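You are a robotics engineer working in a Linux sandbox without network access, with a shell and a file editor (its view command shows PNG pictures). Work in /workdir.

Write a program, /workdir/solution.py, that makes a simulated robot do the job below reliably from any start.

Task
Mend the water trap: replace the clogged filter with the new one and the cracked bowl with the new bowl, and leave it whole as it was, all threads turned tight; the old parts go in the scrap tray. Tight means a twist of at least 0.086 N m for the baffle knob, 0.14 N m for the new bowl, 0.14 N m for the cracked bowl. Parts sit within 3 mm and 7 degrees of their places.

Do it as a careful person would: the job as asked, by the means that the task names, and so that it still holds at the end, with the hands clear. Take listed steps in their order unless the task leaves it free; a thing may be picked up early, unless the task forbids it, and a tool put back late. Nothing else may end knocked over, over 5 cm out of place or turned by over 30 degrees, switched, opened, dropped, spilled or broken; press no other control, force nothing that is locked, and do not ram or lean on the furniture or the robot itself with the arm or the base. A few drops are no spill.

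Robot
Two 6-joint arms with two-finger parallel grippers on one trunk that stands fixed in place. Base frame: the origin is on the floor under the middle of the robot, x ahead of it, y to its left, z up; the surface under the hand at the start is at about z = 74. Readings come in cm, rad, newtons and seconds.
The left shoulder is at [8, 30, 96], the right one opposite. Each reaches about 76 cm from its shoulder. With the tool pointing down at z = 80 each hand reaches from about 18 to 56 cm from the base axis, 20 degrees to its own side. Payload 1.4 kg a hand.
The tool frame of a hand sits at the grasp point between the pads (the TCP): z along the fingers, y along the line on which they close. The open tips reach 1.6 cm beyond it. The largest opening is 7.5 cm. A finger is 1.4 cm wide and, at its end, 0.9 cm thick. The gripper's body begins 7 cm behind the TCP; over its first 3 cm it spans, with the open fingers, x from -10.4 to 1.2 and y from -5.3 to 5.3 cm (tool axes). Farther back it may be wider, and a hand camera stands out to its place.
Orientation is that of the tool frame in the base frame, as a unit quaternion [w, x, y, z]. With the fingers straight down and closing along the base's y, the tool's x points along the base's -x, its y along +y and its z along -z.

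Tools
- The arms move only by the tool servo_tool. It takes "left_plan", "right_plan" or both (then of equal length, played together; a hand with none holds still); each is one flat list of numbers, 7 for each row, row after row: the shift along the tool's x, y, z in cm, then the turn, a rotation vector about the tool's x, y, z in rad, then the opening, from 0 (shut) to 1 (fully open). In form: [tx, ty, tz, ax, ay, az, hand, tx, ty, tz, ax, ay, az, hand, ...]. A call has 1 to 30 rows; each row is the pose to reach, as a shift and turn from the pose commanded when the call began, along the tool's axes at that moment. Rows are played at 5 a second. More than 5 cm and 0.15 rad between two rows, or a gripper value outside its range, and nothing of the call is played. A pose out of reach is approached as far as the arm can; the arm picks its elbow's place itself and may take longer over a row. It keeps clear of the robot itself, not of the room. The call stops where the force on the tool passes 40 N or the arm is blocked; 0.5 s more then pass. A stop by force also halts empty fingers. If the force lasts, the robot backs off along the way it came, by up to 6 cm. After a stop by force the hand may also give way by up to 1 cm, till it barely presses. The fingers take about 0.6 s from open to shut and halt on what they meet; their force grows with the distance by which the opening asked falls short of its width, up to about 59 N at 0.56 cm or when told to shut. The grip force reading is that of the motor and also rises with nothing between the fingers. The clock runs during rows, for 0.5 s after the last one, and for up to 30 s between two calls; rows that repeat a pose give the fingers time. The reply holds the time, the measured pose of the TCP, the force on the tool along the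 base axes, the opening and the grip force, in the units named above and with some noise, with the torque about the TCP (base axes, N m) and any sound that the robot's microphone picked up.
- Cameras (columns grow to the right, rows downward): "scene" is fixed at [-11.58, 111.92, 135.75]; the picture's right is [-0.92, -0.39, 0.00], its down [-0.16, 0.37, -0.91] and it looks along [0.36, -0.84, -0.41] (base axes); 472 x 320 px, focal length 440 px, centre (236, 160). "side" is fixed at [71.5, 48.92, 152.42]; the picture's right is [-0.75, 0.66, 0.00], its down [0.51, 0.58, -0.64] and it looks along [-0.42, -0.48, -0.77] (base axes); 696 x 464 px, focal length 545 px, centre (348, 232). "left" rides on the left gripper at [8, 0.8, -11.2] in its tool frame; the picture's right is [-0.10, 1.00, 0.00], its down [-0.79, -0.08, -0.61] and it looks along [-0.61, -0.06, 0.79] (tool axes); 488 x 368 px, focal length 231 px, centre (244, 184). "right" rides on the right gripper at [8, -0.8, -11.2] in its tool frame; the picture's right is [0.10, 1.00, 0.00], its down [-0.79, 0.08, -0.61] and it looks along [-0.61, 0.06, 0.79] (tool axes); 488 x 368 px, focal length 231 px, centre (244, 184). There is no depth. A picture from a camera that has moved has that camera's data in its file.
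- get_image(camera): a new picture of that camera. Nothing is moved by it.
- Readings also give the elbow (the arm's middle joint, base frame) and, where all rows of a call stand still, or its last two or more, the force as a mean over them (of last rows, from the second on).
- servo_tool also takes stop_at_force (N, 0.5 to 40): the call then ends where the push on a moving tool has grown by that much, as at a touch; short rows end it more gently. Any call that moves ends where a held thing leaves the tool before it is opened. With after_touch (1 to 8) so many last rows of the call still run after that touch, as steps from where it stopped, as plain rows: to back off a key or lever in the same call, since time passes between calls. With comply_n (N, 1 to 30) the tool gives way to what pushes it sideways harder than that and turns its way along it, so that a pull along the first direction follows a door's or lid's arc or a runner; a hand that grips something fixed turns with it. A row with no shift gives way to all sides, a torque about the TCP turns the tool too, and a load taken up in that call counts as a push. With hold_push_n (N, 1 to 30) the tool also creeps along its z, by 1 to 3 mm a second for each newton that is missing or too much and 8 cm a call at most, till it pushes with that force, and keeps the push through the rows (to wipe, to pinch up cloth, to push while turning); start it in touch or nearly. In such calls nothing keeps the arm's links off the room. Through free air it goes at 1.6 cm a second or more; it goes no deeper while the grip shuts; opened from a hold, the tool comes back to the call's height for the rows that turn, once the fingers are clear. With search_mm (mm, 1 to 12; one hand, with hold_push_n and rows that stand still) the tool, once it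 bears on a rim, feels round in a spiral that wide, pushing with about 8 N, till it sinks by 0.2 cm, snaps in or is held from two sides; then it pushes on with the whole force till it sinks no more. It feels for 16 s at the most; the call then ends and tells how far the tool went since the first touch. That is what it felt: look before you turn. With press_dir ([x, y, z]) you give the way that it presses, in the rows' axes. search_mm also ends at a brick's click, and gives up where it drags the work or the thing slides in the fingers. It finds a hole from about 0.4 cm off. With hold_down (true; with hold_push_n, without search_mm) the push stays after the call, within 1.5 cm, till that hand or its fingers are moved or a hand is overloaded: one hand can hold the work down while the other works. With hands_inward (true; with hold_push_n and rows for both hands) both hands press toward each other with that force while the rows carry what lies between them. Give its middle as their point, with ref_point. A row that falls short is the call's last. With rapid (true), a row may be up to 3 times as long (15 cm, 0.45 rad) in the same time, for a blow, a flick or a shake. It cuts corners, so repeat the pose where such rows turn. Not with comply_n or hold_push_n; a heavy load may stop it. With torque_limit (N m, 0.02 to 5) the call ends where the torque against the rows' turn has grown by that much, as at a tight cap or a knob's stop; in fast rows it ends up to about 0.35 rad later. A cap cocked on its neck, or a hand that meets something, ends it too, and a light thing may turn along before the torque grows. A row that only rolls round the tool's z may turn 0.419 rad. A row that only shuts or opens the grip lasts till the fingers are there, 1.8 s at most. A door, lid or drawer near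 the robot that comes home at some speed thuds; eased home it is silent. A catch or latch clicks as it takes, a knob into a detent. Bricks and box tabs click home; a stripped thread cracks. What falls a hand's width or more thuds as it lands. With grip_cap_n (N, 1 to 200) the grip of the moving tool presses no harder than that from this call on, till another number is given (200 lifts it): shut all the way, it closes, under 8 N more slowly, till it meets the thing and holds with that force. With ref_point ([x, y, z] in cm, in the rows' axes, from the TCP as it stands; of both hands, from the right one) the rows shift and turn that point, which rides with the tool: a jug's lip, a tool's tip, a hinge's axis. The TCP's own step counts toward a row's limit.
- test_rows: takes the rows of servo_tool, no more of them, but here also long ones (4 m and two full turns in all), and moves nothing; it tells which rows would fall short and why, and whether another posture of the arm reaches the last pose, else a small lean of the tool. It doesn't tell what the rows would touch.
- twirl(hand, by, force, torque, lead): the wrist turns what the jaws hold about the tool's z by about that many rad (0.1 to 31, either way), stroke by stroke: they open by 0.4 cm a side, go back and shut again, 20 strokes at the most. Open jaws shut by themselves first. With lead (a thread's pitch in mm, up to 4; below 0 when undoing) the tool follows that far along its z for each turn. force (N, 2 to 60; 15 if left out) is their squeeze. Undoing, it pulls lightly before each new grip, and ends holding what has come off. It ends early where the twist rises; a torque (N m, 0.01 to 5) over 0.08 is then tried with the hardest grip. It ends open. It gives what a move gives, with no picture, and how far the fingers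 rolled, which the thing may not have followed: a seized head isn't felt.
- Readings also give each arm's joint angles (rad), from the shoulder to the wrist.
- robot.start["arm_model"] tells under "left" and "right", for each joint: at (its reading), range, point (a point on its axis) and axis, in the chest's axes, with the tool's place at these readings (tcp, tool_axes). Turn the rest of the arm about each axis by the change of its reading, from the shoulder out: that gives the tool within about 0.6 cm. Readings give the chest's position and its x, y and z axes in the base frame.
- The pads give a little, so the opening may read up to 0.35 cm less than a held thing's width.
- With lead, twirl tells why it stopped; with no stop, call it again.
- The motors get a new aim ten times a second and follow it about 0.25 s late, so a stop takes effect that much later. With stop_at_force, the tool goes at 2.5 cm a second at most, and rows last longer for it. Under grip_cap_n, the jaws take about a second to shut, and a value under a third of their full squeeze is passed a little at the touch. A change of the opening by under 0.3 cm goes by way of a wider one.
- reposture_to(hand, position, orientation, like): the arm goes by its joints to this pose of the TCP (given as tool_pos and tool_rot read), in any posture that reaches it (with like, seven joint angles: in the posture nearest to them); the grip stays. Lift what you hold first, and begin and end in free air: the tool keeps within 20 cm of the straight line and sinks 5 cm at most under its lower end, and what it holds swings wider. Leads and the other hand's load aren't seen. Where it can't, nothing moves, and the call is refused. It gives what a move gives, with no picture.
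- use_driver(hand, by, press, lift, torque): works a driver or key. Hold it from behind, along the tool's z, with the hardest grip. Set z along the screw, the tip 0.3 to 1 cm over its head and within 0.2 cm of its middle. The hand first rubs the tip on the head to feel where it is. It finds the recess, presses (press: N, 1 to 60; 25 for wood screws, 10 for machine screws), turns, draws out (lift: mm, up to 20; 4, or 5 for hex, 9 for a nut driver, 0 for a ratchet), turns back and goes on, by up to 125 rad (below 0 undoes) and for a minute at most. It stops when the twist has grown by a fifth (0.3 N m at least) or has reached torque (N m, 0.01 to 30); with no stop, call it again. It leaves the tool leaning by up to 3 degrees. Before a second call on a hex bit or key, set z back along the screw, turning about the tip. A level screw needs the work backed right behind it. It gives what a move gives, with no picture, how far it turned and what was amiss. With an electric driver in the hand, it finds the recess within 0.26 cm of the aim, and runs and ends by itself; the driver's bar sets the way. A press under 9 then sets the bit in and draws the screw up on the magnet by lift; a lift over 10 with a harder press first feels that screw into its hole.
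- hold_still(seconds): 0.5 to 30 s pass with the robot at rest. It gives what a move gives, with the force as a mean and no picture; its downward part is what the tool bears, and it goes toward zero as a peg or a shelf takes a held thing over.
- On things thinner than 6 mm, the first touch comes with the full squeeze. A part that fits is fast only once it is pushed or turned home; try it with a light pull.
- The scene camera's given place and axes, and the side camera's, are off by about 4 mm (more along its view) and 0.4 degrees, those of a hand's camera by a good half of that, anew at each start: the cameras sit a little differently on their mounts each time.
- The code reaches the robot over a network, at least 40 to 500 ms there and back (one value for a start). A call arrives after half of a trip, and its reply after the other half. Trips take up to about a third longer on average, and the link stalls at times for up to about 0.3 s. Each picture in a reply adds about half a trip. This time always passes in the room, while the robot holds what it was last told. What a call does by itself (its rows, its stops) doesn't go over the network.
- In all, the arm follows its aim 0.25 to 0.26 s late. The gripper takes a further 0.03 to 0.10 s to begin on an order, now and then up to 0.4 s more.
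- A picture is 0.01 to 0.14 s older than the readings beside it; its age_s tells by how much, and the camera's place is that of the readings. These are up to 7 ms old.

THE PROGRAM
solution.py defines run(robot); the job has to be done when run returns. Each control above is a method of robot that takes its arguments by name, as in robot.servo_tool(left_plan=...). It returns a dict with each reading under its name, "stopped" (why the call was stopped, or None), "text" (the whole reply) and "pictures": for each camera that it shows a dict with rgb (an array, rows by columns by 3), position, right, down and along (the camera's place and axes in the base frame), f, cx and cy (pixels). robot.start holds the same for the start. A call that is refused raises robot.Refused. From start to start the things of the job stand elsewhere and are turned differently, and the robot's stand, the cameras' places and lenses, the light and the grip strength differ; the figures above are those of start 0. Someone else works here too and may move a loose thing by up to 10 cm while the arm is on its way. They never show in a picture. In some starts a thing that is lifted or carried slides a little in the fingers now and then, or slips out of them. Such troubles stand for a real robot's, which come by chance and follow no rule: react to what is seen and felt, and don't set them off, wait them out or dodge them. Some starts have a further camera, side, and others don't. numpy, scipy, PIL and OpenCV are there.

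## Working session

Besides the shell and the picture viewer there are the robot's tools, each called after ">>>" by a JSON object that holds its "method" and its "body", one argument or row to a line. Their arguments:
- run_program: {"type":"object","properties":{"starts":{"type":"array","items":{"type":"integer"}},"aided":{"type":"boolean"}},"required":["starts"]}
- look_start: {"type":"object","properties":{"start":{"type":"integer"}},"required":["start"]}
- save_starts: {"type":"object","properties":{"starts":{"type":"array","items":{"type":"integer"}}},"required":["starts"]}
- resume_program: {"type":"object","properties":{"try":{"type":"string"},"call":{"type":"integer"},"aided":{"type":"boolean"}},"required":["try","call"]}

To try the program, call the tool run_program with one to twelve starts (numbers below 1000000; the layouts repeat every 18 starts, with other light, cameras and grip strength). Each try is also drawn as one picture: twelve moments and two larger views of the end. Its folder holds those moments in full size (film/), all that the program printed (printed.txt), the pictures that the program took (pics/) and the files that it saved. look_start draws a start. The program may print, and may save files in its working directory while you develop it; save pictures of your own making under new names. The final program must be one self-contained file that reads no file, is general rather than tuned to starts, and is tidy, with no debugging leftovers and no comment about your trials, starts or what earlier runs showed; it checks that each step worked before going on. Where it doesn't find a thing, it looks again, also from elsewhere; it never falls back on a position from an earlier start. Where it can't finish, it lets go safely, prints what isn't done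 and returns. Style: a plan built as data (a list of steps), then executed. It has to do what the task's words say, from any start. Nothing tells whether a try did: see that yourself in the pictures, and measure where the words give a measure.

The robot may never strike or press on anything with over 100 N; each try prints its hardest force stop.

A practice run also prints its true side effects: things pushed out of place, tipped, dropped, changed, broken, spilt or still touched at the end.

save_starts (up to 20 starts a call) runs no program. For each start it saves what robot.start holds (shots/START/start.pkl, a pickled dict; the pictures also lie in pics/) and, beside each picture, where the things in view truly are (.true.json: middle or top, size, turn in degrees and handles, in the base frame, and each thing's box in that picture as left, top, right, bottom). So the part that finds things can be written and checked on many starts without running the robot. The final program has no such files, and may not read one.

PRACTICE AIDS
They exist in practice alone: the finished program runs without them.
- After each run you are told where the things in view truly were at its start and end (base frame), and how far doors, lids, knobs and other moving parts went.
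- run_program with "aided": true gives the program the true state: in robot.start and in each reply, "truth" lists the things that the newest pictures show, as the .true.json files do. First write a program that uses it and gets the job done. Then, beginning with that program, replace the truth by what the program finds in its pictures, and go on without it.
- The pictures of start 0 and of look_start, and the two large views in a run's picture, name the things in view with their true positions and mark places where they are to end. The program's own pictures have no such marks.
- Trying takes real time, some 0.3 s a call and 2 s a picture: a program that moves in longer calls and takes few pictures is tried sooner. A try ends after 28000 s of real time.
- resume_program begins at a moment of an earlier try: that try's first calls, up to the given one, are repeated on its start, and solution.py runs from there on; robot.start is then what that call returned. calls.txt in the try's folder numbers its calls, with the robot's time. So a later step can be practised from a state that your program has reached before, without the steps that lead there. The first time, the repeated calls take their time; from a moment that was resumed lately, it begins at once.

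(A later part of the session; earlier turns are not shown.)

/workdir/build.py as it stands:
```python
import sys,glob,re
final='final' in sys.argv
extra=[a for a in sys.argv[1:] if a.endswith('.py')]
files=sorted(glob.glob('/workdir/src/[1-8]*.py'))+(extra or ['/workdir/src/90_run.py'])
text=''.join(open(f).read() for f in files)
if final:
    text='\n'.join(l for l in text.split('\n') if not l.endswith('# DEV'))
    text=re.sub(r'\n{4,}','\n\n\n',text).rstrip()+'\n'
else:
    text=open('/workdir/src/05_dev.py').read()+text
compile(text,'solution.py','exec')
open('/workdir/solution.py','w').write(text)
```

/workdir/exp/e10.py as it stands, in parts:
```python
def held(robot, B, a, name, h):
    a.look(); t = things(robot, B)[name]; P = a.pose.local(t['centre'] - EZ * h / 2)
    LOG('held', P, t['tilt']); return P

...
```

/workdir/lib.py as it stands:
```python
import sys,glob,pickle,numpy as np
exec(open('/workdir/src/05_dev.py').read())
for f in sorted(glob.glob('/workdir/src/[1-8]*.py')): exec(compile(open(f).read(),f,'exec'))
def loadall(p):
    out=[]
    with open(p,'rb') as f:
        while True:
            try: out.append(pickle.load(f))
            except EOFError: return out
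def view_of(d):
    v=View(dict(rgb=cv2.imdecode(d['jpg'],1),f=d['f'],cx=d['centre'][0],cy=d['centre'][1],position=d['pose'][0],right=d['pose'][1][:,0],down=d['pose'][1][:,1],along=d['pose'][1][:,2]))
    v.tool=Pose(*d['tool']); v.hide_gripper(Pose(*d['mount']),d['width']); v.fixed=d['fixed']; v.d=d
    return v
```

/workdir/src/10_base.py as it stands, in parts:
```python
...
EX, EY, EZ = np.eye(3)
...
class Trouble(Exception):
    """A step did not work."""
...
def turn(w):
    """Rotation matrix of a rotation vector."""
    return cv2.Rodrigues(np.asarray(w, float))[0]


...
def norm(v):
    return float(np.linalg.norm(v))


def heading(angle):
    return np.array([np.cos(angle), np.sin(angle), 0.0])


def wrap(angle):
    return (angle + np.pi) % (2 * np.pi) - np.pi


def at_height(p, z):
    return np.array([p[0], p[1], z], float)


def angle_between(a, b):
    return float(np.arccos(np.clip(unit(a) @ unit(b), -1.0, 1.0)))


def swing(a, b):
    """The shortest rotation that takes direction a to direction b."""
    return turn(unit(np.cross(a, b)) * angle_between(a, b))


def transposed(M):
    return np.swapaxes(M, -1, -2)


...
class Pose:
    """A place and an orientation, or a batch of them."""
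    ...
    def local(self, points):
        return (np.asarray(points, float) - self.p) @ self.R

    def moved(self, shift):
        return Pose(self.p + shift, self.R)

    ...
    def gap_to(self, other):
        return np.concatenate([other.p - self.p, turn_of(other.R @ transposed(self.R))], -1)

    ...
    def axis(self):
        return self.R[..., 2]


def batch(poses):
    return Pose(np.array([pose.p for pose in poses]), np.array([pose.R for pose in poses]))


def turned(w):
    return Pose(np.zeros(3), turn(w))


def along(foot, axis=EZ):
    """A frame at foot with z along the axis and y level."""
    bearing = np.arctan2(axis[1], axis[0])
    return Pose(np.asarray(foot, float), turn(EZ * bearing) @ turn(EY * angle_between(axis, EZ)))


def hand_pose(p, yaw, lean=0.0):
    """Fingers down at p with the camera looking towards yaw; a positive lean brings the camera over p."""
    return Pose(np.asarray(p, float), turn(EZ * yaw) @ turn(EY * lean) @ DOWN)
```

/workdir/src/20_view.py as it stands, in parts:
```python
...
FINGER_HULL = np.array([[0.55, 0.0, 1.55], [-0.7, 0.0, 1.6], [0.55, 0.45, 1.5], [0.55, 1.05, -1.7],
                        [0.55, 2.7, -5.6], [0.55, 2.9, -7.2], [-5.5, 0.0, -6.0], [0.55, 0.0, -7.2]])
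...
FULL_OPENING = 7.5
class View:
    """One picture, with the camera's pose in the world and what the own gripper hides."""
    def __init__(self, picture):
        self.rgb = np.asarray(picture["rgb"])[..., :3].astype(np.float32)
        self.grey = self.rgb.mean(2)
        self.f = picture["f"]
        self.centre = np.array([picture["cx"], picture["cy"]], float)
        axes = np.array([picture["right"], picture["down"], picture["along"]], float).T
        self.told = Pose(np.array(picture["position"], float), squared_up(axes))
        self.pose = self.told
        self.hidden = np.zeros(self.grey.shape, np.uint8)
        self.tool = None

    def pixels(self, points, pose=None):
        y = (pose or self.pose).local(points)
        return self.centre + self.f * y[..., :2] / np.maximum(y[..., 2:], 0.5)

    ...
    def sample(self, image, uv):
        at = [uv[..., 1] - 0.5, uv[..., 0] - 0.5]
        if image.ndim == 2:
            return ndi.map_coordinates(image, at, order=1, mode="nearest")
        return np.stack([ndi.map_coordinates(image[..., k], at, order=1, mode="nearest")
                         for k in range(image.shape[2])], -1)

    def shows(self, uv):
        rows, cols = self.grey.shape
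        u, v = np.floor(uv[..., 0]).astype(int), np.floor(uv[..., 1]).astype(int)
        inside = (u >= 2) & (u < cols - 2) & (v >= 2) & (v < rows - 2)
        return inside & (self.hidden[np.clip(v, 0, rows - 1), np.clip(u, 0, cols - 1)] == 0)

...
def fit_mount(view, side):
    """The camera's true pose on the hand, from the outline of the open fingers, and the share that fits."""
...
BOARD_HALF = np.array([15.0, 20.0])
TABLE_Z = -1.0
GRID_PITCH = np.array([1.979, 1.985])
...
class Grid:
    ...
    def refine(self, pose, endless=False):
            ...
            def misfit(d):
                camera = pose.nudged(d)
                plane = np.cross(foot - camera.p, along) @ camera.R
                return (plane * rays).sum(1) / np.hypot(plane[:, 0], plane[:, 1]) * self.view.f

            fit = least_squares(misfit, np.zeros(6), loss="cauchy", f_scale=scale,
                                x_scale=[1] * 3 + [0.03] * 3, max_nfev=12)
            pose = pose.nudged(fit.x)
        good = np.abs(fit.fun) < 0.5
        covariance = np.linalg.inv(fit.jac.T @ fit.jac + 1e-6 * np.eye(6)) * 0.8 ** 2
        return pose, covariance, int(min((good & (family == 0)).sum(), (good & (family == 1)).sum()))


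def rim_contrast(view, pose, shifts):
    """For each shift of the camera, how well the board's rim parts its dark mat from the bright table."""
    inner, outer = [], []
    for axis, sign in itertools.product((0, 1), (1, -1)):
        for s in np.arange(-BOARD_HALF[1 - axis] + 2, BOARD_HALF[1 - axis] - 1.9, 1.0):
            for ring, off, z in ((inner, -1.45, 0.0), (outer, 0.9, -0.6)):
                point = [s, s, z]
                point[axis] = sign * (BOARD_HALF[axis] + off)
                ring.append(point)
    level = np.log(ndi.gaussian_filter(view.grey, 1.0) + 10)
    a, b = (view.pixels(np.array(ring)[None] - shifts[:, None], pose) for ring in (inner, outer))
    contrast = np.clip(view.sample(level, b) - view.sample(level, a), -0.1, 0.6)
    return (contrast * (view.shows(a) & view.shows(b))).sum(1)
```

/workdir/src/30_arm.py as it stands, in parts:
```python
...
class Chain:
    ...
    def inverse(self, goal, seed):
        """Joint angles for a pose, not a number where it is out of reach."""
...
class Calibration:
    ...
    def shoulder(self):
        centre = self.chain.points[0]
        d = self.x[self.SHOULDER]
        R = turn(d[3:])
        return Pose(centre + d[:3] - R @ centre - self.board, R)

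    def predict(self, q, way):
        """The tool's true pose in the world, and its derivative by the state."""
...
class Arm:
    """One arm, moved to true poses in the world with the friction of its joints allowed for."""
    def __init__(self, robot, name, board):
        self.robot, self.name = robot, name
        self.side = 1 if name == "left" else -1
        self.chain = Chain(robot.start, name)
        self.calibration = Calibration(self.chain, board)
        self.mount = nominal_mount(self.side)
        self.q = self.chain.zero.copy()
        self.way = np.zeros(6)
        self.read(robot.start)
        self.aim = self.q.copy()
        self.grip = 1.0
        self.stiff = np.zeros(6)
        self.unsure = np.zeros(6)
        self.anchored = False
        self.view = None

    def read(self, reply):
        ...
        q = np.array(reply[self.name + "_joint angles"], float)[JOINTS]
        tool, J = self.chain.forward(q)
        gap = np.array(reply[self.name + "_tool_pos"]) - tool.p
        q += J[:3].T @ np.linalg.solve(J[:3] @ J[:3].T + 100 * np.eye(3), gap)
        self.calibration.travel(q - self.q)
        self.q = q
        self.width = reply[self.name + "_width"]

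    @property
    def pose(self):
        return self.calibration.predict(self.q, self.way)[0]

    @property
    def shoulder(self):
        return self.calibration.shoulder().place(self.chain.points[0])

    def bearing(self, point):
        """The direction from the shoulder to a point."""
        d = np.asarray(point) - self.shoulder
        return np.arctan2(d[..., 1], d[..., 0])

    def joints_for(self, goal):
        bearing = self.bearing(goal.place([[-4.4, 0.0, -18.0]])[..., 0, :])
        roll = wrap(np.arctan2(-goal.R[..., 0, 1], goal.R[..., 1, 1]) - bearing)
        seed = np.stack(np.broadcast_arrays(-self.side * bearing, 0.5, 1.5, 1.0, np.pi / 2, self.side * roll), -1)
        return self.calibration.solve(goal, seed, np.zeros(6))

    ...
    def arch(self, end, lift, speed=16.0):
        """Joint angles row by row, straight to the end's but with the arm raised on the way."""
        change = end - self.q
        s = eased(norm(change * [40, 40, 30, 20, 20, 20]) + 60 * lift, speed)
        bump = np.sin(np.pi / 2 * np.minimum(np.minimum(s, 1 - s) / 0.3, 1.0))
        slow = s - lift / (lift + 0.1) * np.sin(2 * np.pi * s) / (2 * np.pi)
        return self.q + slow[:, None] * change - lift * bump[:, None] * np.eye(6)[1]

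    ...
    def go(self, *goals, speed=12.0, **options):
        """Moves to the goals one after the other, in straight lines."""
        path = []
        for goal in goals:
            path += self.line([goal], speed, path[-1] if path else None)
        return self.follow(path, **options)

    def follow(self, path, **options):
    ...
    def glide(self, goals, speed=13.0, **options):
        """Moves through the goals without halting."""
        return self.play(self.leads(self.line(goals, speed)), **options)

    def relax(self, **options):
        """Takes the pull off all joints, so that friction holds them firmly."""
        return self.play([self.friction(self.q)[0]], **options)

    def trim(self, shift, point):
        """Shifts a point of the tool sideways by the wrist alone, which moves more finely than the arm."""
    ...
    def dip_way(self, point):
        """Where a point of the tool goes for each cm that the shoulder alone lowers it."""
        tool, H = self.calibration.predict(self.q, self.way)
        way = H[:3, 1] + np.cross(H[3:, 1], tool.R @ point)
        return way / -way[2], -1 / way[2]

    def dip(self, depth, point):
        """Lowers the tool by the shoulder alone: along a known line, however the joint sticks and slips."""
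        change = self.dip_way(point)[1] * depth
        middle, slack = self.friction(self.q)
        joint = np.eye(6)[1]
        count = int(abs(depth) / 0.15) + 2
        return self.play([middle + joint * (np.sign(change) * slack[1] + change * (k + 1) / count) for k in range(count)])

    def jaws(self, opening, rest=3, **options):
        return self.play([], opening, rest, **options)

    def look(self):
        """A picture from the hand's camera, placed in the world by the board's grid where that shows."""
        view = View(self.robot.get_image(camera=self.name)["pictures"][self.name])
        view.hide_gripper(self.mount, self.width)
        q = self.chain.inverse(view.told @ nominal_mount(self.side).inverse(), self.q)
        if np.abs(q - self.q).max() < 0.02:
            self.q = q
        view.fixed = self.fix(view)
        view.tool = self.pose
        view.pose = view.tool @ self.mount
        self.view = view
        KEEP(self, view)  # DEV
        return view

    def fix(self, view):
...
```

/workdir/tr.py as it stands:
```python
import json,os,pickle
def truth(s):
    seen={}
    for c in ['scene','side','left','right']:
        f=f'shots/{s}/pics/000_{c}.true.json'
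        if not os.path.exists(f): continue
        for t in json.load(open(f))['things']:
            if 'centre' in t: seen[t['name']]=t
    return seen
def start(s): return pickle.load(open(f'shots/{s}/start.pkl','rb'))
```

```bash
cd /workdir; cat > src/40_things.py <<'E'


# ---------------------------------------------------------------- the things on the bench

@dataclass
class Kind:
    """Measures of a round part. Heights count from its foot; seat and loose are heights on the trap."""
    rings: tuple
    width: float
    pinch: float
    rise: float
    seat: float
    loose: float
    entry: float
    pitch: float = 0.0
    tight: float = 0.0

    @property
    def radius(self):
        return max(radius for _, radius in self.rings)

    @property
    def height(self):
        return self.rings[-1][0]


STUD_TOP = 7.5
BOWL = Kind(((0.0, 2.2), (1.0, 2.2), (1.0, 2.03), (5.0, 2.03), (5.7, 1.6), (6.2, 0.33), (7.2, 0.33)),
            width=4.05, pinch=2.9, rise=6.0, seat=3.0, loose=3.4, entry=4.2, pitch=0.2, tight=0.14)
KNOB = Kind(((0.0, 1.3), (1.4, 1.3)),
            width=2.55, pinch=1.0, rise=4.0, seat=6.6, loose=7.2, entry=STUD_TOP, pitch=0.1, tight=0.086)
FILTER = Kind(((0.0, 0.95), (2.4, 0.95)),
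              width=1.85, pinch=1.4, rise=4.5, seat=4.2, loose=4.2, entry=STUD_TOP)
HEAD_RINGS = ((0.0, 4.0), (2.6, 4.0), (3.0, 2.8), (3.0, 1.8), (4.2, 1.3), (4.2, 0.3), (STUD_TOP, 0.3))
NEST_HALF = np.array([3.4, 3.4, 1.1])
TRAY_HALF = np.array([7.5, 5.5, 2.5])
TRAY_FLOOR = 0.4
LEAFLET_FOOT, LEAFLET_SLOPE = 18.0, 0.55


@dataclass
class Part:
    name: str
    kind: Kind
    colour: str
    pose: Pose = None

    @property
    def middle(self):
        return self.pose.place(EZ * self.kind.height / 2)

    @property
    def upright(self):
        return self.pose.axis[2] > 0.95


def outside(d):
    """Signed distance from a box, given the distances from its faces along each axis."""
    return np.linalg.norm(np.maximum(d, 0.0), axis=-1) + np.minimum(d.max(-1), 0.0)


def ring_distance(points, pose, rings):
    y = pose.local(points)
    r, h = np.hypot(y[..., 0], y[..., 1]), y[..., 2]
    return np.min([outside(np.stack([r - max(r0, r1), np.maximum(h0 - h, h - h1)], -1))
                   for (h0, r0), (h1, r1) in zip(rings, rings[1:]) if h1 > h0], 0)


def ring_points(rings, count=12):
    angles = np.arange(count) * 2 * np.pi / count
    return np.array([[r * np.cos(a), r * np.sin(a), h] for h, r in rings for a in angles])


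class Bench:
    """What is known of the things in the world, and how far points are from them."""

    def __init__(self):
        self.trap = self.tray = None
        self.parts = {part.name: part for part in (
            Part("cracked bowl", BOWL, "amber"), Part("baffle knob", KNOB, "blue"),
            Part("clogged filter", FILTER, "brown"), Part("new filter", FILTER, "white"),
            Part("new bowl", BOWL, "clear"))}

    def in_tray(self, point, margin=0.0):
        return self.tray is not None and bool(np.all(np.abs(self.tray.local(point)[:2]) < TRAY_HALF[:2] - margin))

    def on_trap(self, part):
        return part.pose is not None and norm((part.pose.p - self.trap)[:2]) < 0.8 and part.pose.p[2] > 2.0

    def level(self, point):
        """The height of what a thing at this place would stand on."""
        if self.in_tray(point):
            return self.tray.p[2] + TRAY_FLOOR
        return 0.0 if np.all(np.abs(point[:2]) < BOARD_HALF) else TABLE_Z

    def floor_gap(self, points):
        gaps = [points[..., 2] - TABLE_Z, outside(np.abs(points + EZ) - np.r_[BOARD_HALF + 0.5, 1.0])]
        if self.tray is not None:
            gaps.append(outside(np.abs(self.tray.local(points)) - np.r_[TRAY_HALF[:2], TRAY_FLOOR]))
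        return np.min(gaps, 0)

    def gap(self, points, without=None):
        gaps = [LEAFLET_FOOT + LEAFLET_SLOPE * points[..., 2] - points[..., 0]]
        if self.trap is not None:
            gaps.append(outside(np.abs(points - self.trap) - NEST_HALF))
            gaps.append(ring_distance(points, along(self.trap), HEAD_RINGS))
        if self.tray is not None:
            d = np.abs(self.tray.local(points)) - TRAY_HALF
            gaps.append(outside(np.stack([np.abs(outside(d[..., :2]) + 0.2) - 0.2, d[..., 2]], -1)))
        gaps += [ring_distance(points, part.pose, part.kind.rings) for part in self.parts.values()
                 if part.pose is not None and part is not without]
        return np.min(gaps, 0)


# ---------------------------------------------------------------- grips

PINCH = np.array([-0.15, 0.0, 0.85])
SPINS = np.arange(24) * np.pi / 12
LEANS = np.array([0.0, 0.3, 0.55, 0.85, -0.3, -0.55, -0.8, np.pi / 2, -np.pi / 2])
FINGER_POINTS = np.unique([a + t * (b - a) for a, b in itertools.combinations(FINGER_HULL, 2)
                           for t in (0.0, 0.25, 0.5, 0.75, 1.0)], axis=0)
BODY_POINTS = np.array([*itertools.product(np.linspace(-10.8, 1.6, 7), np.linspace(-6.0, 6.0, 7), [-6.6]),
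                        *itertools.product((-11.0, -4.4, 2.0), (-6.5, 0.0, 6.5), (-10.5,)),
                        *itertools.product((-10.0, 1.0), (-4.0, 4.0), (-15.0, -20.0)),
                        *[[x, y, z] for x, z in ((5.8, -11.8), (10.0, -9.4), (11.5, -11.7)) for y in (-2.6, 0.0, 2.6)]])
SIGHT_RAYS = np.array([[u, v, 1.0] for u in (-0.9, -0.45, 0.0, 0.45, 0.9) for v in (-0.7, -0.45, -0.2)])


def hand_points(opening):
    finger = FINGER_POINTS + EY * opening / 2
    return np.vstack([finger, finger * [1, -1, 1], BODY_POINTS])


def grip(kind, spin, lean):
    """The tool in the frame of the part that it pinches."""
    R = hand_pose(np.zeros(3), spin, lean).R
    return Pose(EZ * kind.pinch - R @ PINCH, R)


def ease_of(arm, bench, tools, opening, rise, without=None):
    """How well the hand can come down to each of these poses and go up again; -inf where it cannot."""
    merit = np.full(len(tools.p), -np.inf)
    k = np.nonzero((np.abs(tools.R[:, 2, 1]) < 0.15) & (tools.axis[:, 2] < -0.6))[0]
    k = k[bench.floor_gap(tools[k].place(hand_points(opening))).min(-1) > 0.12]
    if not len(k):
        return merit
    tools = tools[k]
    points = tools.place(hand_points(opening))
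    gap = np.min([bench.gap(points + EZ * h, without).min(-1) for h in (0.0, rise / 2, rise)], 0)
    room = np.minimum(arm.room(tools), arm.room(tools.moved(EZ * rise)))
    camera = tools @ arm.mount
    rays = SIGHT_RAYS @ transposed(camera.R)
    ground = camera.p[:, None] + rays * camera.p[:, None, 2:] / np.maximum(-rays[..., 2:], 0.3)
    sight = (np.all(np.abs(ground[..., :2]) < BOARD_HALF - 1, -1) & (rays[..., 2] < -0.3)).mean(1)
    good = np.minimum(gap / 1.2, 1.0) + np.minimum(room / 0.2, 1.0) + np.minimum(2 * sight, 1.0)
    merit[k] = np.where((gap > 0.3) & (room > 0.03), good, -np.inf)
    return merit


def grasps(arm, bench, part, pose):
    """All grips on a part with this pose, and their merits by lean and spin."""
    opening = part.kind.width + 2.2
    tools = pose @ batch([grip(part.kind, spin, lean) for lean in LEANS for spin in SPINS])
    low = bench.floor_gap(tools.place(hand_points(opening))).min(-1)
    tools = tools.moved(EZ * np.clip(0.2 - low, 0.0, 0.35)[:, None])
    return tools, ease_of(arm, bench, tools, opening, part.kind.rise, part).reshape(len(LEANS), -1)


def placings(arm, bench, part, site, inside):
    """The best tool pose that brings a part, held with this pose in the hand, to a site, and its merit."""
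    kind = part.kind
    tips = (0.0, 0.25, -0.25) if site.axis[2] > 0.95 and site.p[2] < 1.0 else (0.0,)
    stands = batch([Pose(EZ * kind.radius * abs(np.sin(tip)), turn(EZ * spin) @ turn(EY * tip))
                    for tip in tips for spin in SPINS])
    tools = site @ stands @ inside.inverse()
    merit = ease_of(arm, bench, tools, kind.width + 1.6, kind.rise, part) - 8 * np.abs(np.repeat(tips, len(SPINS)))
    merit -= 0.1 * np.abs(wrap(np.arctan2(-tools.R[:, 0, 1], tools.R[:, 1, 1]) - arm.yaw))
    return tools[merit.argmax()], merit.max()
E
python3 - <<'E'
p='/workdir/src/30_arm.py'; s=open(p).read()
s=s.replace('''    def bearing(self, point):''','''    @property
    def yaw(self):
        R = self.pose.R
        return np.arctan2(-R[0, 1], R[1, 1])

    def bearing(self, point):''')
s=s.replace("        self.anchored = False\n        self.view = None\n","        self.anchored = False\n        self.parked = False\n")
s=s.replace("        self.view = view\n        KEEP","        KEEP")
s=s.replace("        view.fixed = self.fix(view)\n","        view.fixed = self.fix(view)\n")
open(p,'w').write(s)
p='/workdir/src/20_view.py'; s=open(p).read()
i=s.index('def rim_contrast')
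s=s[:i]+'''def board_offset(views, reach):
    """By how many whole squares of its grid the dark mat lies off the origin in these views."""
    cells = np.stack(np.meshgrid(np.arange(-70, 71), np.arange(-80, 81), indexing="ij"), -1)
    points = np.concatenate([(cells + 0.5) * GRID_PITCH / 4, np.zeros(cells.shape[:2] + (1,))], -1)
    points = np.concatenate([points[..., :2] * 1.0, points[..., 2:]], -1)
    votes, counts = np.zeros((2,) + cells.shape[:2])
    for view in views:
        mat = np.median(view.sample(ndi.grey_opening(view.grey, size=5), view.on_grid))
        uv = view.pixels(points)
        colour = view.sample(cv2.medianBlur(view.rgb.astype(np.uint8), 5).astype(np.float32), uv)
        grey = colour.mean(-1) + 1
        seen = view.shows(uv) & (np.linalg.norm(points - view.pose.p, axis=-1) < 1.8 * view.pose.p[2])
        seen &= (np.ptp(colour, axis=-1) < 0.4 * grey) & (grey > 0.55 * mat)
        votes += seen * np.clip(np.log(1.45 * mat / grey) / 0.25, -1, 1)
        counts += seen
    votes /= np.maximum(counts, 1)
    shifts = [np.r_[k * GRID_PITCH, 0.0] for k in itertools.product(range(-reach, reach + 1), repeat=2)]
    scores = [votes[np.all(np.abs(points - shift)[..., :2] < BOARD_HALF - 0.3, -1)].sum() for shift in shifts]
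    LOG('anchor', shifts[int(np.argmax(scores))], np.sort(scores)[-3:])  # DEV
    return shifts[int(np.argmax(scores))]
'''.replace("    points = np.concatenate([points[..., :2] * 1.0, points[..., 2:]], -1)\n","")
s=s.replace("        good = np.abs(fit.fun) < 0.5\n","        good = np.abs(fit.fun) < 0.5\n        self.view.on_grid = self.uv[keep][good]\n")
s=s.replace("        self.tool = None\n","        self.tool = self.on_grid = None\n        self.fixed = False\n")
open(p,'w').write(s)
E
cat > src/60_job.py <<'E'


# ---------------------------------------------------------------- handling

PARKING = np.array([22.0, 42.0, 98.0])
SURVEY = (((29.0, 6.0, 94.0), -0.2), ((42.0, 9.0, 92.0), 0.5), ((42.0, 27.0, 92.0), -0.6), ((29.0, 27.0, 95.0), 0.1))
CARRY_GRIP, TWIST_GRIP = 15.0, 20.0


@dataclass
class Hold:
    arm: Arm
    part: Part
    inside: Pose


class Hands:
    """Both arms at the bench: looking, travelling, picking up and setting down."""

    def __init__(self, robot):
        self.arms = [Arm(robot, name, (43.0, 0.0, 75.0)) for name in ("left", "right")]
        self.bench = Bench()
        self.views = []
        self.held = None
        for arm in self.arms:
            arm.mount = fit_mount(View(robot.start["pictures"][arm.name]), arm.side)[0]

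    def look(self, arm):
        self.views = self.views[-11:] + [arm.look()]
        return self.views[-1]

    def travel(self, arm, goal, opening=None):
        """Takes one hand to a pose in free air, clear of all things, while the other waits at the side."""
        for other in self.arms:
            if other is not arm and not other.parked:
                self.park(other)
        self.swing_over(arm, goal, opening)
        arm.parked = False

    def park(self, arm):
        self.swing_over(arm, hand_pose(PARKING * [1, arm.side, 1] - arm.calibration.board, 0.0))
        arm.parked = True

    def swing_over(self, arm, goal, opening=None):
        end = arm.joints_for(goal)
        if arm.chain.room(end) < 0:
            raise Trouble(f"the {arm.name} arm does not reach {np.round(goal.p, 1)}")
        points, load = hand_points(max(arm.width, opening or 0.0)), None
        if self.held and self.held.arm is arm:
            load = self.held.part
            points = np.vstack([points, self.held.inside.place(ring_points(load.kind.rings))])
        ways = []
        for lift in (0.0, 0.07, 0.15, 0.25, 0.4):
            path = arm.arch(end, lift)
            swept = batch([arm.calibration.predict(q, arm.way)[0] for q in path]).place(points)
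            gap = np.minimum(self.bench.gap(swept, load), self.bench.floor_gap(swept)).min(-1)
            room = arm.chain.room(path)
            short = min(gap.min() - min(gap[0] - 0.15, gap[-1] - 0.15, 1.8), 25 * (room.min() - min(room[0], 0.02, room[-1])) + 0.1)
            ways.append((min(short, 0.0), path))
            if short >= 0:
                break
        short, path = max(ways, key=lambda way: way[0])
        LOG('travel', arm.name, goal.p, 'lift', len(ways), 'short %.2f' % short)  # DEV
        if short < -1.0:
            raise Trouble(f"the {arm.name} hand finds no clear way to {np.round(goal.p, 1)}")
        if not arm.follow(path, opening=opening):
            raise Trouble(f"the {arm.name} arm was stopped on its way")

    def glide_to(self, arm, goal, speed=7.0, **options):
        if not arm.go(goal, speed=speed, **options):
            raise Trouble(f"the {arm.name} hand was stopped near {np.round(goal.p, 1)}")

    def survey(self, arm):
        """Looks over one side of the table, and ties the arm's world frame to the board."""
        views = []
        for place, yaw in SURVEY:
            goal = np.array(place) * [1, arm.side, 1] - arm.calibration.board
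            self.travel(arm, hand_pose(goal, yaw * arm.side), FULL_OPENING)
            views.append(self.look(arm))
            fixed = [view for view in views if view.fixed]
            if fixed and len(views) in (2, len(SURVEY)):
                shift = board_offset(fixed, 1 if arm.anchored else 7)
                arm.calibration.board += shift
                arm.anchored = True
                for view in views:
                    view.pose, view.tool = view.pose.moved(-shift), view.tool.moved(-shift)
        if not arm.anchored:
            raise Trouble("the repair board was not found")
        return views

    def free_sites(self, part):
        """Places on the board with room around them, the handiest for the trap first."""
        bench = self.bench
        arm = min(self.arms, key=lambda arm: norm((arm.shoulder - bench.trap)[:2]))
        points = np.array(list(itertools.product(np.arange(-10.0, 10.1), np.arange(-15.0, 15.1), [0.0])))
        gap = np.min([bench.gap(points + EZ * h, part) for h in (1.0, 2.2)], 0) - part.kind.radius
        reach = np.linalg.norm((points - arm.shoulder)[:, :2], axis=1)
        cost = (0.04 * np.linalg.norm(points - bench.trap, axis=1) + 0.1 * np.maximum(np.abs(reach - 34) - 4, 0)
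                + 0.1 * np.maximum(20 + arm.shoulder[0] - points[:, 0], 0) + 0.4 * np.maximum(5.0 - gap, 0))
        sites = []
        for k in np.argsort(cost):
            if gap[k] > 2.0 and not bench.in_tray(points[k]) and all(norm(points[k] - s.p) > 5 for s, _ in sites):
                sites.append((along(points[k]), cost[k]))
        return sites[:5]

    def lying_sites(self, part):
        """Free places at which a lying part is turned so that a hand can stand it up."""
        sites = []
        for (site, cost), angle in itertools.product(self.free_sites(part)[:2], SPINS[::3]):
            pose = along(site.p + EZ * part.kind.radius - heading(angle) * part.kind.height / 2, heading(angle))
            merit = max(grasps(arm, self.bench, part, pose)[1][LEANS == 0.85].max() for arm in self.arms)
            sites.append((pose, cost - merit))
        return sorted(sites, key=lambda site: site[1])[:4]

    def tray_sites(self, part):
        bench = self.bench
        half = TRAY_HALF[:2] - part.kind.radius - 1.4
        points = bench.tray.place([[x, y, TRAY_FLOOR] for x in np.linspace(-1, 1, 5) * half[0]
                                   for y in np.array([-0.5, 0.0, 0.5]) * half[1]])
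        gap = bench.gap(points + EZ * 1.5, part) - part.kind.radius
        cost = -0.5 * np.minimum(gap, 2.5)
        if part.kind is BOWL:
            cost += 0.5 * np.abs(np.abs(bench.tray.local(points)[:, 0]) - half[0])
        return [(along(points[k]), cost[k]) for k in np.argsort(cost)[:5] if gap[k] > 0.6]

    def choose(self, part, sites, lean):
        """The arm, grip and site that serve best to move a part, or None."""
        best, choice = -np.inf, None
        for arm in sorted(self.arms, key=lambda arm: arm.parked):
            tools, merits = grasps(arm, self.bench, part, part.pose)
            merits = merits - np.abs(LEANS - lean)[:, None] - 0.7 * arm.parked
            turning = np.abs(wrap(np.arctan2(-tools.R[:, 0, 1], tools.R[:, 1, 1]) - arm.bearing(part.pose.p)))
            merits = merits - 0.1 * turning.reshape(merits.shape)
            for row, (site, cost) in itertools.product(np.argsort(-merits.max(1)), sites):
                if merits[row].max() + 2.9 - cost > best:
                    tool = tools[row * len(SPINS) + merits[row].argmax()]
                    inside = self.squared(tool.inverse() @ part.pose)
                    total = merits[row].max() + placings(arm, self.bench, part, site, inside)[1] - cost
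                    if total > best:
                        best, choice = total, (arm, tool, site)
        LOG('choose', part.name, '%.2f' % best, choice and (choice[0].name, choice[1].p, choice[1].axis, choice[2].p))  # DEV
        return choice

    @staticmethod
    def squared(inside):
        """The same pose of a round part in the hand, spun so that its y lies along the tool's."""
        return inside @ turned(EZ * np.arctan2(-inside.R[1, 0], inside.R[1, 1]))

    def pick(self, arm, part, tool):
        """Takes a part up. False where it turned out to lie elsewhere."""
        kind, planned = part.kind, part.pose
        self.travel(arm, tool.moved(EZ * kind.rise), kind.width + 2.2)
        self.locate(part, arm)
        if norm(part.pose.p - planned.p) > 1.0 or angle_between(part.pose.axis, planned.axis) > 0.25:
            return False
        S = swing(planned.axis, part.pose.axis)
        tool = Pose(part.pose.p + S @ (tool.p - planned.p), S @ tool.R)
        self.glide_to(arm, tool.moved(EZ * kind.rise * 0.7))
        self.glide_to(arm, tool)
        arm.relax(rest=0)
        wanted = tool.local(part.pose.p)
        if not self.confirm(part, self.look(arm)) or norm(arm.pose.local(part.pose.p) - wanted) > 0.5:
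            self.glide_to(arm, arm.pose.moved(EZ * kind.rise))
            return False
        arm.jaws(0.0, grip_cap_n=CARRY_GRIP)
        before = self.look(arm)
        LOG('   gripped', part.name, arm.width, arm.pose.local(part.pose.p) - wanted)  # DEV
        if abs(arm.width - kind.width) > 0.45:
            self.let_go(arm, kind)
            raise Trouble(f"the fingers missed the {part.name}")
        self.confirm(part, before, gripped=True)
        self.held = Hold(arm, part, self.squared(arm.pose.inverse() @ part.pose))
        if kind.pitch and self.bench.on_trap(part):
            self.try_lift(before)
        part.pose = None
        self.glide_to(arm, arm.pose.moved(EZ * (tool.p[2] + kind.rise - arm.pose.p[2])), speed=5.0)
        return True

    def try_lift(self, before):
        """Lifts a part a little off its thread, and puts it back if the whole trap comes along."""
        arm, part = self.held.arm, self.held.part
        down = arm.pose
        self.glide_to(arm, down.moved(EZ * 0.8), speed=3.0)
        if self.head_follows(before, self.look(arm)):
            self.glide_to(arm, down, speed=3.0)
            self.let_go(arm, part.kind)
            raise Trouble(f"the {part.name} is still on its thread", 1)

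    def let_go(self, arm, kind):
        arm.relax(rest=0)
        arm.jaws(kind.width + 1.6)
        self.held = None
        self.glide_to(arm, arm.pose.moved(EZ * kind.rise))

    def bring_over(self, site):
        """Carries the held part to just over a site, and gives the tool pose that sets it there."""
        arm, part = self.held.arm, self.held.part
        for _ in range(3):
            tool, merit = placings(arm, self.bench, part, site, self.held.inside)
            if not np.isfinite(merit):
                raise Trouble(f"there is no room to put the {part.name} down")
            self.travel(arm, tool.moved(EZ * part.kind.rise))
            if self.sits_still():
                return tool
        raise Trouble(f"the {part.name} keeps sliding in the fingers")

    def set_down(self, site):
        arm, part = self.held.arm, self.held.part
        tool = self.bring_over(site)
        self.glide_to(arm, tool.moved(EZ * 0.03), speed=6.0)
        part.pose = site
        self.let_go(arm, part.kind)
        self.locate(part, arm)

    def fetch(self, part, sites, lean=0.0):
        """Picks a part up for one of the sites, by way of stops on the board where no one grip serves."""
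        for _ in range(8):
            if part.pose is None:
                self.search(part)
            direct = self.choose(part, sites(part), lean)
            choice = direct or self.choose(part, self.free_sites(part), 0.0)
            if not choice and not part.upright:
                choice = self.choose(part, self.lying_sites(part), np.pi / 2)
            if not choice:
                raise Trouble(f"neither hand can take the {part.name} where it lies")
            arm, tool, site = choice
            if self.pick(arm, part, tool):
                if direct:
                    return site
                self.set_down(site)
        raise Trouble(f"the {part.name} could not be picked up")
E
cat > src/70_trap.py <<'E'


# ---------------------------------------------------------------- work on the trap

class Fitter(Hands):
    """The steps of the repair."""

    def look_round(self):
        first, second = self.arms[::-1]
        views = self.survey(first)
        second.calibration.board = first.calibration.board.copy()
        views += self.survey(second)
        self.find_all(views)

    def stroke_range(self, part):
        """The arm, the lean and the widest range of yaws with which a part on the trap can be turned."""
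        kind, best = part.kind, (0.5, None)
        for arm, lean in itertools.product(self.arms, (0.0, -0.1, -0.2)):
            yaws = arm.bearing(self.bench.trap) + np.arange(-2.2, 2.21, 0.05)
            tools = along(part.pose.p) @ batch([grip(kind, yaw, lean) for yaw in yaws])
            gap = self.bench.gap(tools.place(hand_points(kind.width + 1.8)), part).min(-1)
            runs, count = ndi.label((arm.room(tools) > 0.07) & (gap > 0.25))
            for run in range(1, count + 1):
                low, high = yaws[runs == run][[0, -1]]
                merit = high - low + 2 * lean - 0.3 * arm.parked - 0.02 * norm(arm.shoulder - tools.p[0]) + 1.0
                if merit > best[0]:
                    best = (merit, (arm, lean, low, high))
        if best[1] is None:
            raise Trouble(f"neither hand has room to turn the {part.name}")
        LOG('strokes', best[1][0].name, best[1][1:])  # DEV
        return best[1]

    def straddle(self, part):
        """Brings the open fingers down round a part on the trap."""
        kind = part.kind
        arm, lean, low, high = self.stroke_range(part)
        yaws = np.linspace(low, high, 9)
        tools = along(part.pose.p) @ batch([grip(kind, yaw, lean) for yaw in yaws])
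        k = (ease_of(arm, self.bench, tools, kind.width + 1.8, kind.rise, part) - 0.2 * np.abs(yaws - yaws[4])).argmax()
        self.travel(arm, tools[k].moved(EZ * kind.rise), kind.width + 1.8)
        self.locate(part, arm)
        if not self.bench.on_trap(part):
            raise Trouble(f"the {part.name} is not on the trap", 1)
        tool = along(at_height(self.bench.trap, part.pose.p[2])) @ grip(kind, yaws[k], lean)
        self.glide_to(arm, tool.moved(EZ * kind.rise * 0.7))
        self.glide_to(arm, tool)
        self.look(arm)
        return Twist(arm, part, at_height(self.bench.trap, part.pose.p[2]), lean, low, high, yaws[k])

    def unscrew(self, name):
        part = self.bench.parts[name]
        kind = part.kind
        twist, turns = self.straddle(part), (kind.loose - kind.seat) / kind.pitch + 0.4
        while turns > 0:
            turns -= twist.stroke(+1) / (2 * np.pi)
            self.look(twist.arm)  # DEV
        self.glide_to(twist.arm, twist.leave().moved(EZ * kind.rise))
        part.pose = along(at_height(self.bench.trap, kind.loose))

    def scrap(self, name):
        part = self.bench.parts[name]
        self.set_down(self.fetch(part, self.tray_sites))
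        if not self.bench.in_tray(part.middle, 0.5):
            raise Trouble(f"the {name} is not in the tray")

    def set_aside(self, name):
        self.set_down(self.fetch(self.bench.parts[name], self.free_sites))

    def mount(self, name):
        """Lowers a part over the stud till it rests on the trap."""
        part, bench = self.bench.parts[name], self.bench
        kind = part.kind
        self.fetch(part, lambda part: [(along(at_height(bench.trap, kind.loose)), 0.0)], 0.0 if kind is BOWL else 0.55)
        arm = self.held.arm
        tool = self.bring_over(along(at_height(bench.trap, kind.loose)))
        foot, entry = self.held.inside.p, at_height(bench.trap, kind.entry)
        start = Pose(entry - 0.45 * arm.dip_way(foot)[0] - tool.R @ foot, tool.R)
        self.glide_to(arm, start.moved(EZ * 1.5))
        self.glide_to(arm, start, speed=5.0)
        arm.relax(rest=0)
        for _ in range(2):
            self.look(arm)
            for _ in range(6):
                at = arm.pose.place(foot)
                miss = entry - at - arm.dip_way(foot)[0] * (at[2] - entry[2])
                LOG('     miss', miss[:2], 'above %.2f' % (at[2] - entry[2]))  # DEV
                if norm(miss) < 0.05:
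                    break
                arm.trim(miss, foot)
        depth = min(0.5, kind.entry - kind.loose + 0.1)
        arm.dip(arm.pose.place(foot)[2] - entry[2] + depth, foot)
        self.look(arm)
        LOG('     dipped', arm.pose.place(foot) - entry)  # DEV
        if kind.entry - kind.loose > depth:
            self.glide_to(arm, Pose(at_height(bench.trap, kind.loose + 0.1) - tool.R @ foot, tool.R), speed=3.0)
            self.look(arm)  # DEV
            LOG('     down', arm.pose.place(foot) - bench.trap)  # DEV
        part.pose = along(at_height(bench.trap, kind.loose))
        self.let_go(arm, kind)
        self.locate(part, arm)
        if not bench.on_trap(part) or part.pose.p[2] > kind.loose + 0.25:
            raise Trouble(f"the {name} did not go onto the trap")


class Twist:
    """A hand that turns a threaded part stroke by stroke, following the thread up or down."""

    def __init__(self, arm, part, foot, lean, low, high, yaw):
        self.arm, self.kind, self.foot, self.lean = arm, part.kind, foot, lean
        self.low, self.high, self.yaw = low, high, yaw

    def tool(self, yaw, climb=0.0):
        return along(self.foot + EZ * climb) @ grip(self.kind, yaw, self.lean)

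    def roll(self, yaw, pitch=0.0, **options):
        yaws = np.linspace(self.yaw, yaw, int(abs(yaw - self.yaw) / 0.1) + 2)[1:]
        climbs = pitch * (yaws - self.yaw) / (2 * np.pi)
        done = self.arm.glide([self.tool(*step) for step in zip(yaws, climbs)], **options)
        self.yaw += wrap(self.arm.yaw - yaw) + yaw - self.yaw
        self.foot = at_height(self.foot, np.clip(self.foot[2] + climbs[-1], self.kind.seat, self.kind.loose))
        return done

    def stroke(self, sense):
        start, end = (self.low, self.high)[::sense]
        self.roll(start)
        self.arm.jaws(0.0, grip_cap_n=TWIST_GRIP)
        self.roll(end, self.kind.pitch)
        LOG('   stroke w %.2f' % self.arm.width, self.tool(end).gap_to(self.arm.pose)[:3], 'lag %.0f' % (1000 * (self.arm.aim - self.arm.q)[5]), self.arm.reply[self.arm.name + '_ft_torque'])  # DEV
        self.arm.jaws(self.kind.width + 1.8)
        return abs(self.yaw - start)

    def leave(self):
        yaws = np.linspace(self.low, self.high, 9)
        room = self.arm.room(batch([self.tool(yaw, self.kind.rise) for yaw in yaws]))
        self.roll(yaws[(np.minimum(room, 0.15) - 0.02 * np.abs(yaws - self.yaw)).argmax()])
        return self.tool(self.yaw)
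E
cat > exp/stub.py <<'E'

def TRUE(job, name):
    robot = job.arms[0].robot
    B = robot.board
    for t in robot.truth or []:
        if t['name'] == name and 'centre' in t: robot.known[name] = t
    t = robot.known[name]
    return np.array(t['centre']) - B, t

class Stub(Fitter):
    def find_all(self, views):
        for n in ('new filter', 'new bowl', 'cracked bowl'): self.confirm(self.bench.parts[n], None)
        self.bench.trap = at_height(self.bench.parts['cracked bowl'].pose.p, 0)
        for n in ('baffle knob', 'clogged filter'): self.bench.parts[n].pose = along(at_height(self.bench.trap, self.bench.parts[n].kind.seat))
        c, t = TRUE(self, 'scrap tray'); self.bench.tray = Pose(at_height(c, 0), turn(EZ * np.radians(t['yaw'] + 90)))
    def confirm(self, part, view, gripped=False):
        c, t = TRUE(self, part.name); part.pose = along(c - EZ * part.kind.height / 2)
        LOG('   TRUE', part.name, part.pose.p, t['tilt'], t['yaw']); return True
    def locate(self, part, arm): self.confirm(part, self.look(arm))
    def search(self, part): self.confirm(part, None)
    def head_follows(self, a, b): return False
    def sits_still(self):
        h = self.held; self.look(h.arm); c, t = TRUE(self, h.part.name)
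        LOG('   held err', c - h.arm.pose.place(h.inside.place(EZ * h.part.kind.height / 2)), t['tilt'], h.arm.width)
        if h.arm.width < 0.5: self.held = None; raise Trouble('slipped')
        return True

STEPS = [('look_round',), ('unscrew', 'cracked bowl'), ('scrap', 'cracked bowl'), ('unscrew', 'baffle knob'), ('set_aside', 'baffle knob'),
         ('scrap', 'clogged filter'), ('mount', 'new filter'), ('mount', 'baffle knob')]

def run(robot):
    robot = Tap(robot)
    job, k = RESTORE(robot) or (Stub(robot), 0)
    for k in range(k, len(STEPS)):
        LOG('=====', k, STEPS[k]); STORE(robot, job, k)
        getattr(job, STEPS[k][0])(*STEPS[k][1:])
    STORE(robot, job, len(STEPS))
E
cat > src/05_dev.py <<'E'
import pickle, time, os, sys, json, types  # DEV
import numpy as np  # DEV
np.set_printoptions(precision=2, suppress=True, linewidth=170)  # DEV
RESUME = None  # DEV
def LOG(*a): print(*a, flush=True)  # DEV
def DUMP(name, thing):  # DEV
    with open(name, 'ab') as f: pickle.dump(thing, f)  # DEV
class Tap:  # DEV
    def __init__(s, robot):  # DEV
        s.robot, s.start, s.Refused, s.n, s.truth, s.t, s.known, s.board, s.step = robot, robot.start, robot.Refused, 0, robot.start.get('truth'), 0, {}, None, ''  # DEV
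        s.note(s.truth)  # DEV
    def note(s, truth):  # DEV
        for t in truth or []:  # DEV
            if 'centre' in t: s.known[t['name']] = t  # DEV
        if 'repair board' in s.known: s.board = np.array(s.known['repair board']['centre'])  # DEV
    def __getattr__(s, name):  # DEV
        if name.startswith('__'): raise AttributeError(name)  # DEV
        def f(**k):  # DEV
            r = getattr(s.robot, name)(**k); s.n += 1; s.t = r.get('t', s.t)  # DEV
            if r.get('truth') and name == 'get_image': s.truth = r['truth']; s.note(s.truth)  # DEV
            x = [l for l in r['text'].split('\n') if not l.startswith(('left_', 'right_', 'chest', 't:', 'taken', 'stops so far', 'stopped')) and 'joints allow' not in l]  # DEV
            if x or r.get('stopped'): LOG('   [%d %s t=%.0f]' % (s.n, name, s.t), r.get('stopped'), x)  # DEV
            if name != 'get_image': DUMP('calls.pkl', (s.n, name, k, {a: b for a, b in r.items() if a not in ('pictures', 'truth', 'text')}))  # DEV
            return r  # DEV
        return f  # DEV
def KEEP(arm, view, tag=''):  # DEV
    DUMP('views.pkl', dict(n=arm.robot.n, tag=arm.robot.step, hand=arm.name, jpg=cv2.imencode('.png', view.rgb.astype(np.uint8))[1], f=view.f, centre=view.centre, pose=(view.pose.p, view.pose.R), tool=(view.tool.p, view.tool.R), mount=(arm.mount.p, arm.mount.R), width=arm.width, fixed=view.fixed, truth=arm.robot.truth, q=arm.q, board=arm.calibration.board.copy(), true_board=arm.robot.board))  # DEV
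def MODULE():  # DEV
    m = types.ModuleType(Tap.__module__); m.__dict__.update(globals()); sys.modules[Tap.__module__] = m  # DEV
def STORE(robot, job, k):  # DEV
    MODULE(); keep = job.views; job.views = []; robot.step = k  # DEV
    replies = [a.reply for a in job.arms]  # DEV
    for a in job.arms: a.robot = None; a.reply = {x: y for x, y in a.reply.items() if x != 'pictures'}  # DEV
    pickle.dump((job, k, robot.n, robot.known), open('state_%d.pkl' % k, 'wb'))  # DEV
    for a in job.arms: a.robot = robot  # DEV
    job.views = keep; LOG('SAVED', k, 'at call', robot.n, 't=%.0f' % robot.t, 'cpu %.0f' % time.process_time())  # DEV
def RESTORE(robot):  # DEV
    if not RESUME: return None  # DEV
    MODULE(); job, k, robot.n, robot.known = pickle.load(open(RESUME, 'rb')); robot.note(robot.truth)  # DEV
    for a in job.arms: a.robot = robot; a.read(robot.start)  # DEV
    return job, k  # DEV
E
python3 - <<'E'
p='/workdir/build.py'; s=open(p).read()
s=s.replace("    text=open('/workdir/src/05_dev.py').read()+text\n","    text=open('/workdir/src/05_dev.py').read()+text\n    for a in sys.argv[1:]:\n        if a.endswith('.pkl'): text=text.replace('RESUME = None','RESUME = %r'%('/workdir/'+a))\n")
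open(p,'w').write(s)
E
python3 build.py exp/stub.py; cat > t5.py <<'E'
from lib import *
import tr,time
exec(open('exp/stub.py').read())
LOG=lambda *a:None
for s in range(18):
    T=tr.truth(s)
    class R: start=dict(tr.start(s),truth=list(T.values())); Refused=None
    r=Tap(R); j=Stub(r)
    for a in j.arms: a.calibration.board=r.board.copy(); a.parked=True
    j.find_all(None); P=j.bench.parts
    if s==6: P['new bowl'].pose=along(np.array([36.9,26.2,76.2])-r.board-3.6*heading(-0.3+np.pi),heading(-0.3+np.pi))
    t0=time.time(); out=[]
    def d(c): return c and '%s%.2f'%(c[0].name[0],angle_between(c[1].axis,-EZ)*np.sign(c[1].R[2,0]))
    for n in ('cracked bowl','baffle knob'):
        a,l,lo,hi=j.stroke_range(P[n]); out.append('%s %.1f %.1f'%(a.name[0],l,hi-lo))
        c=j.choose(P[n],j.tray_sites(P[n]) if 'bowl' in n else j.free_sites(P[n]),0); out.append(d(c)); P[n].pose=c[2]
    n='clogged filter'; c=j.choose(P[n],j.tray_sites(P[n]),0); out.append(d(c)); P[n].pose=c[2]
    for n in ('new filter','baffle knob','new bowl'):
        site=along(at_height(j.bench.trap,P[n].kind.loose))
        for hop in range(3):
            c=j.choose(P[n],[(site,0)],0 if 'bowl' in n else .55)
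            if c: out.append(n[4]+':'+d(c)); break
            c=j.choose(P[n],j.free_sites(P[n]),0) or j.choose(P[n],j.lying_sites(P[n]),1.57); out.append('via '+d(c)); P[n].pose=c[2]
        P[n].pose=site
    print(s,out,'%.0fs'%(time.time()-t0))
E
python3 t5.py
```

```text
strokes left (0.0, np.float64(-2.7467584262632907), np.float64(1.4532415737366944))
choose cracked bowl 5.74 ('left', array([-5.11,  1.61,  6.75]), array([ 0.,  0., -1.]), array([ -0.6 , -12.05,   0.4 ]))
strokes left (0.0, np.float64(-2.7467584262632907), np.float64(1.4532415737366944))
choose baffle knob 4.87 ('left', array([-5.11,  1.61,  8.45]), array([ 0.,  0., -1.]), array([5., 4., 0.]))
choose clogged filter 6.02 ('left', array([-5.11,  1.61,  6.45]), array([ 0.,  0., -1.]), array([ -7.08, -14.57,   0.4 ]))
choose new filter 4.41 ('left', array([-7.33, 25.56,  1.2 ]), array([-0.45, -0.26, -0.85]), array([-5. ,  1.5,  4.2]))
choose baffle knob 5.05 ('left', array([5.16, 4.27, 1.93]), array([-0.26, -0.45, -0.85]), array([-5. ,  1.5,  7.2]))
choose new bowl 4.67 ('left', array([-10.8 ,  11.75,   3.75]), array([ 0.,  0., -1.]), array([-5. ,  1.5,  3.4]))
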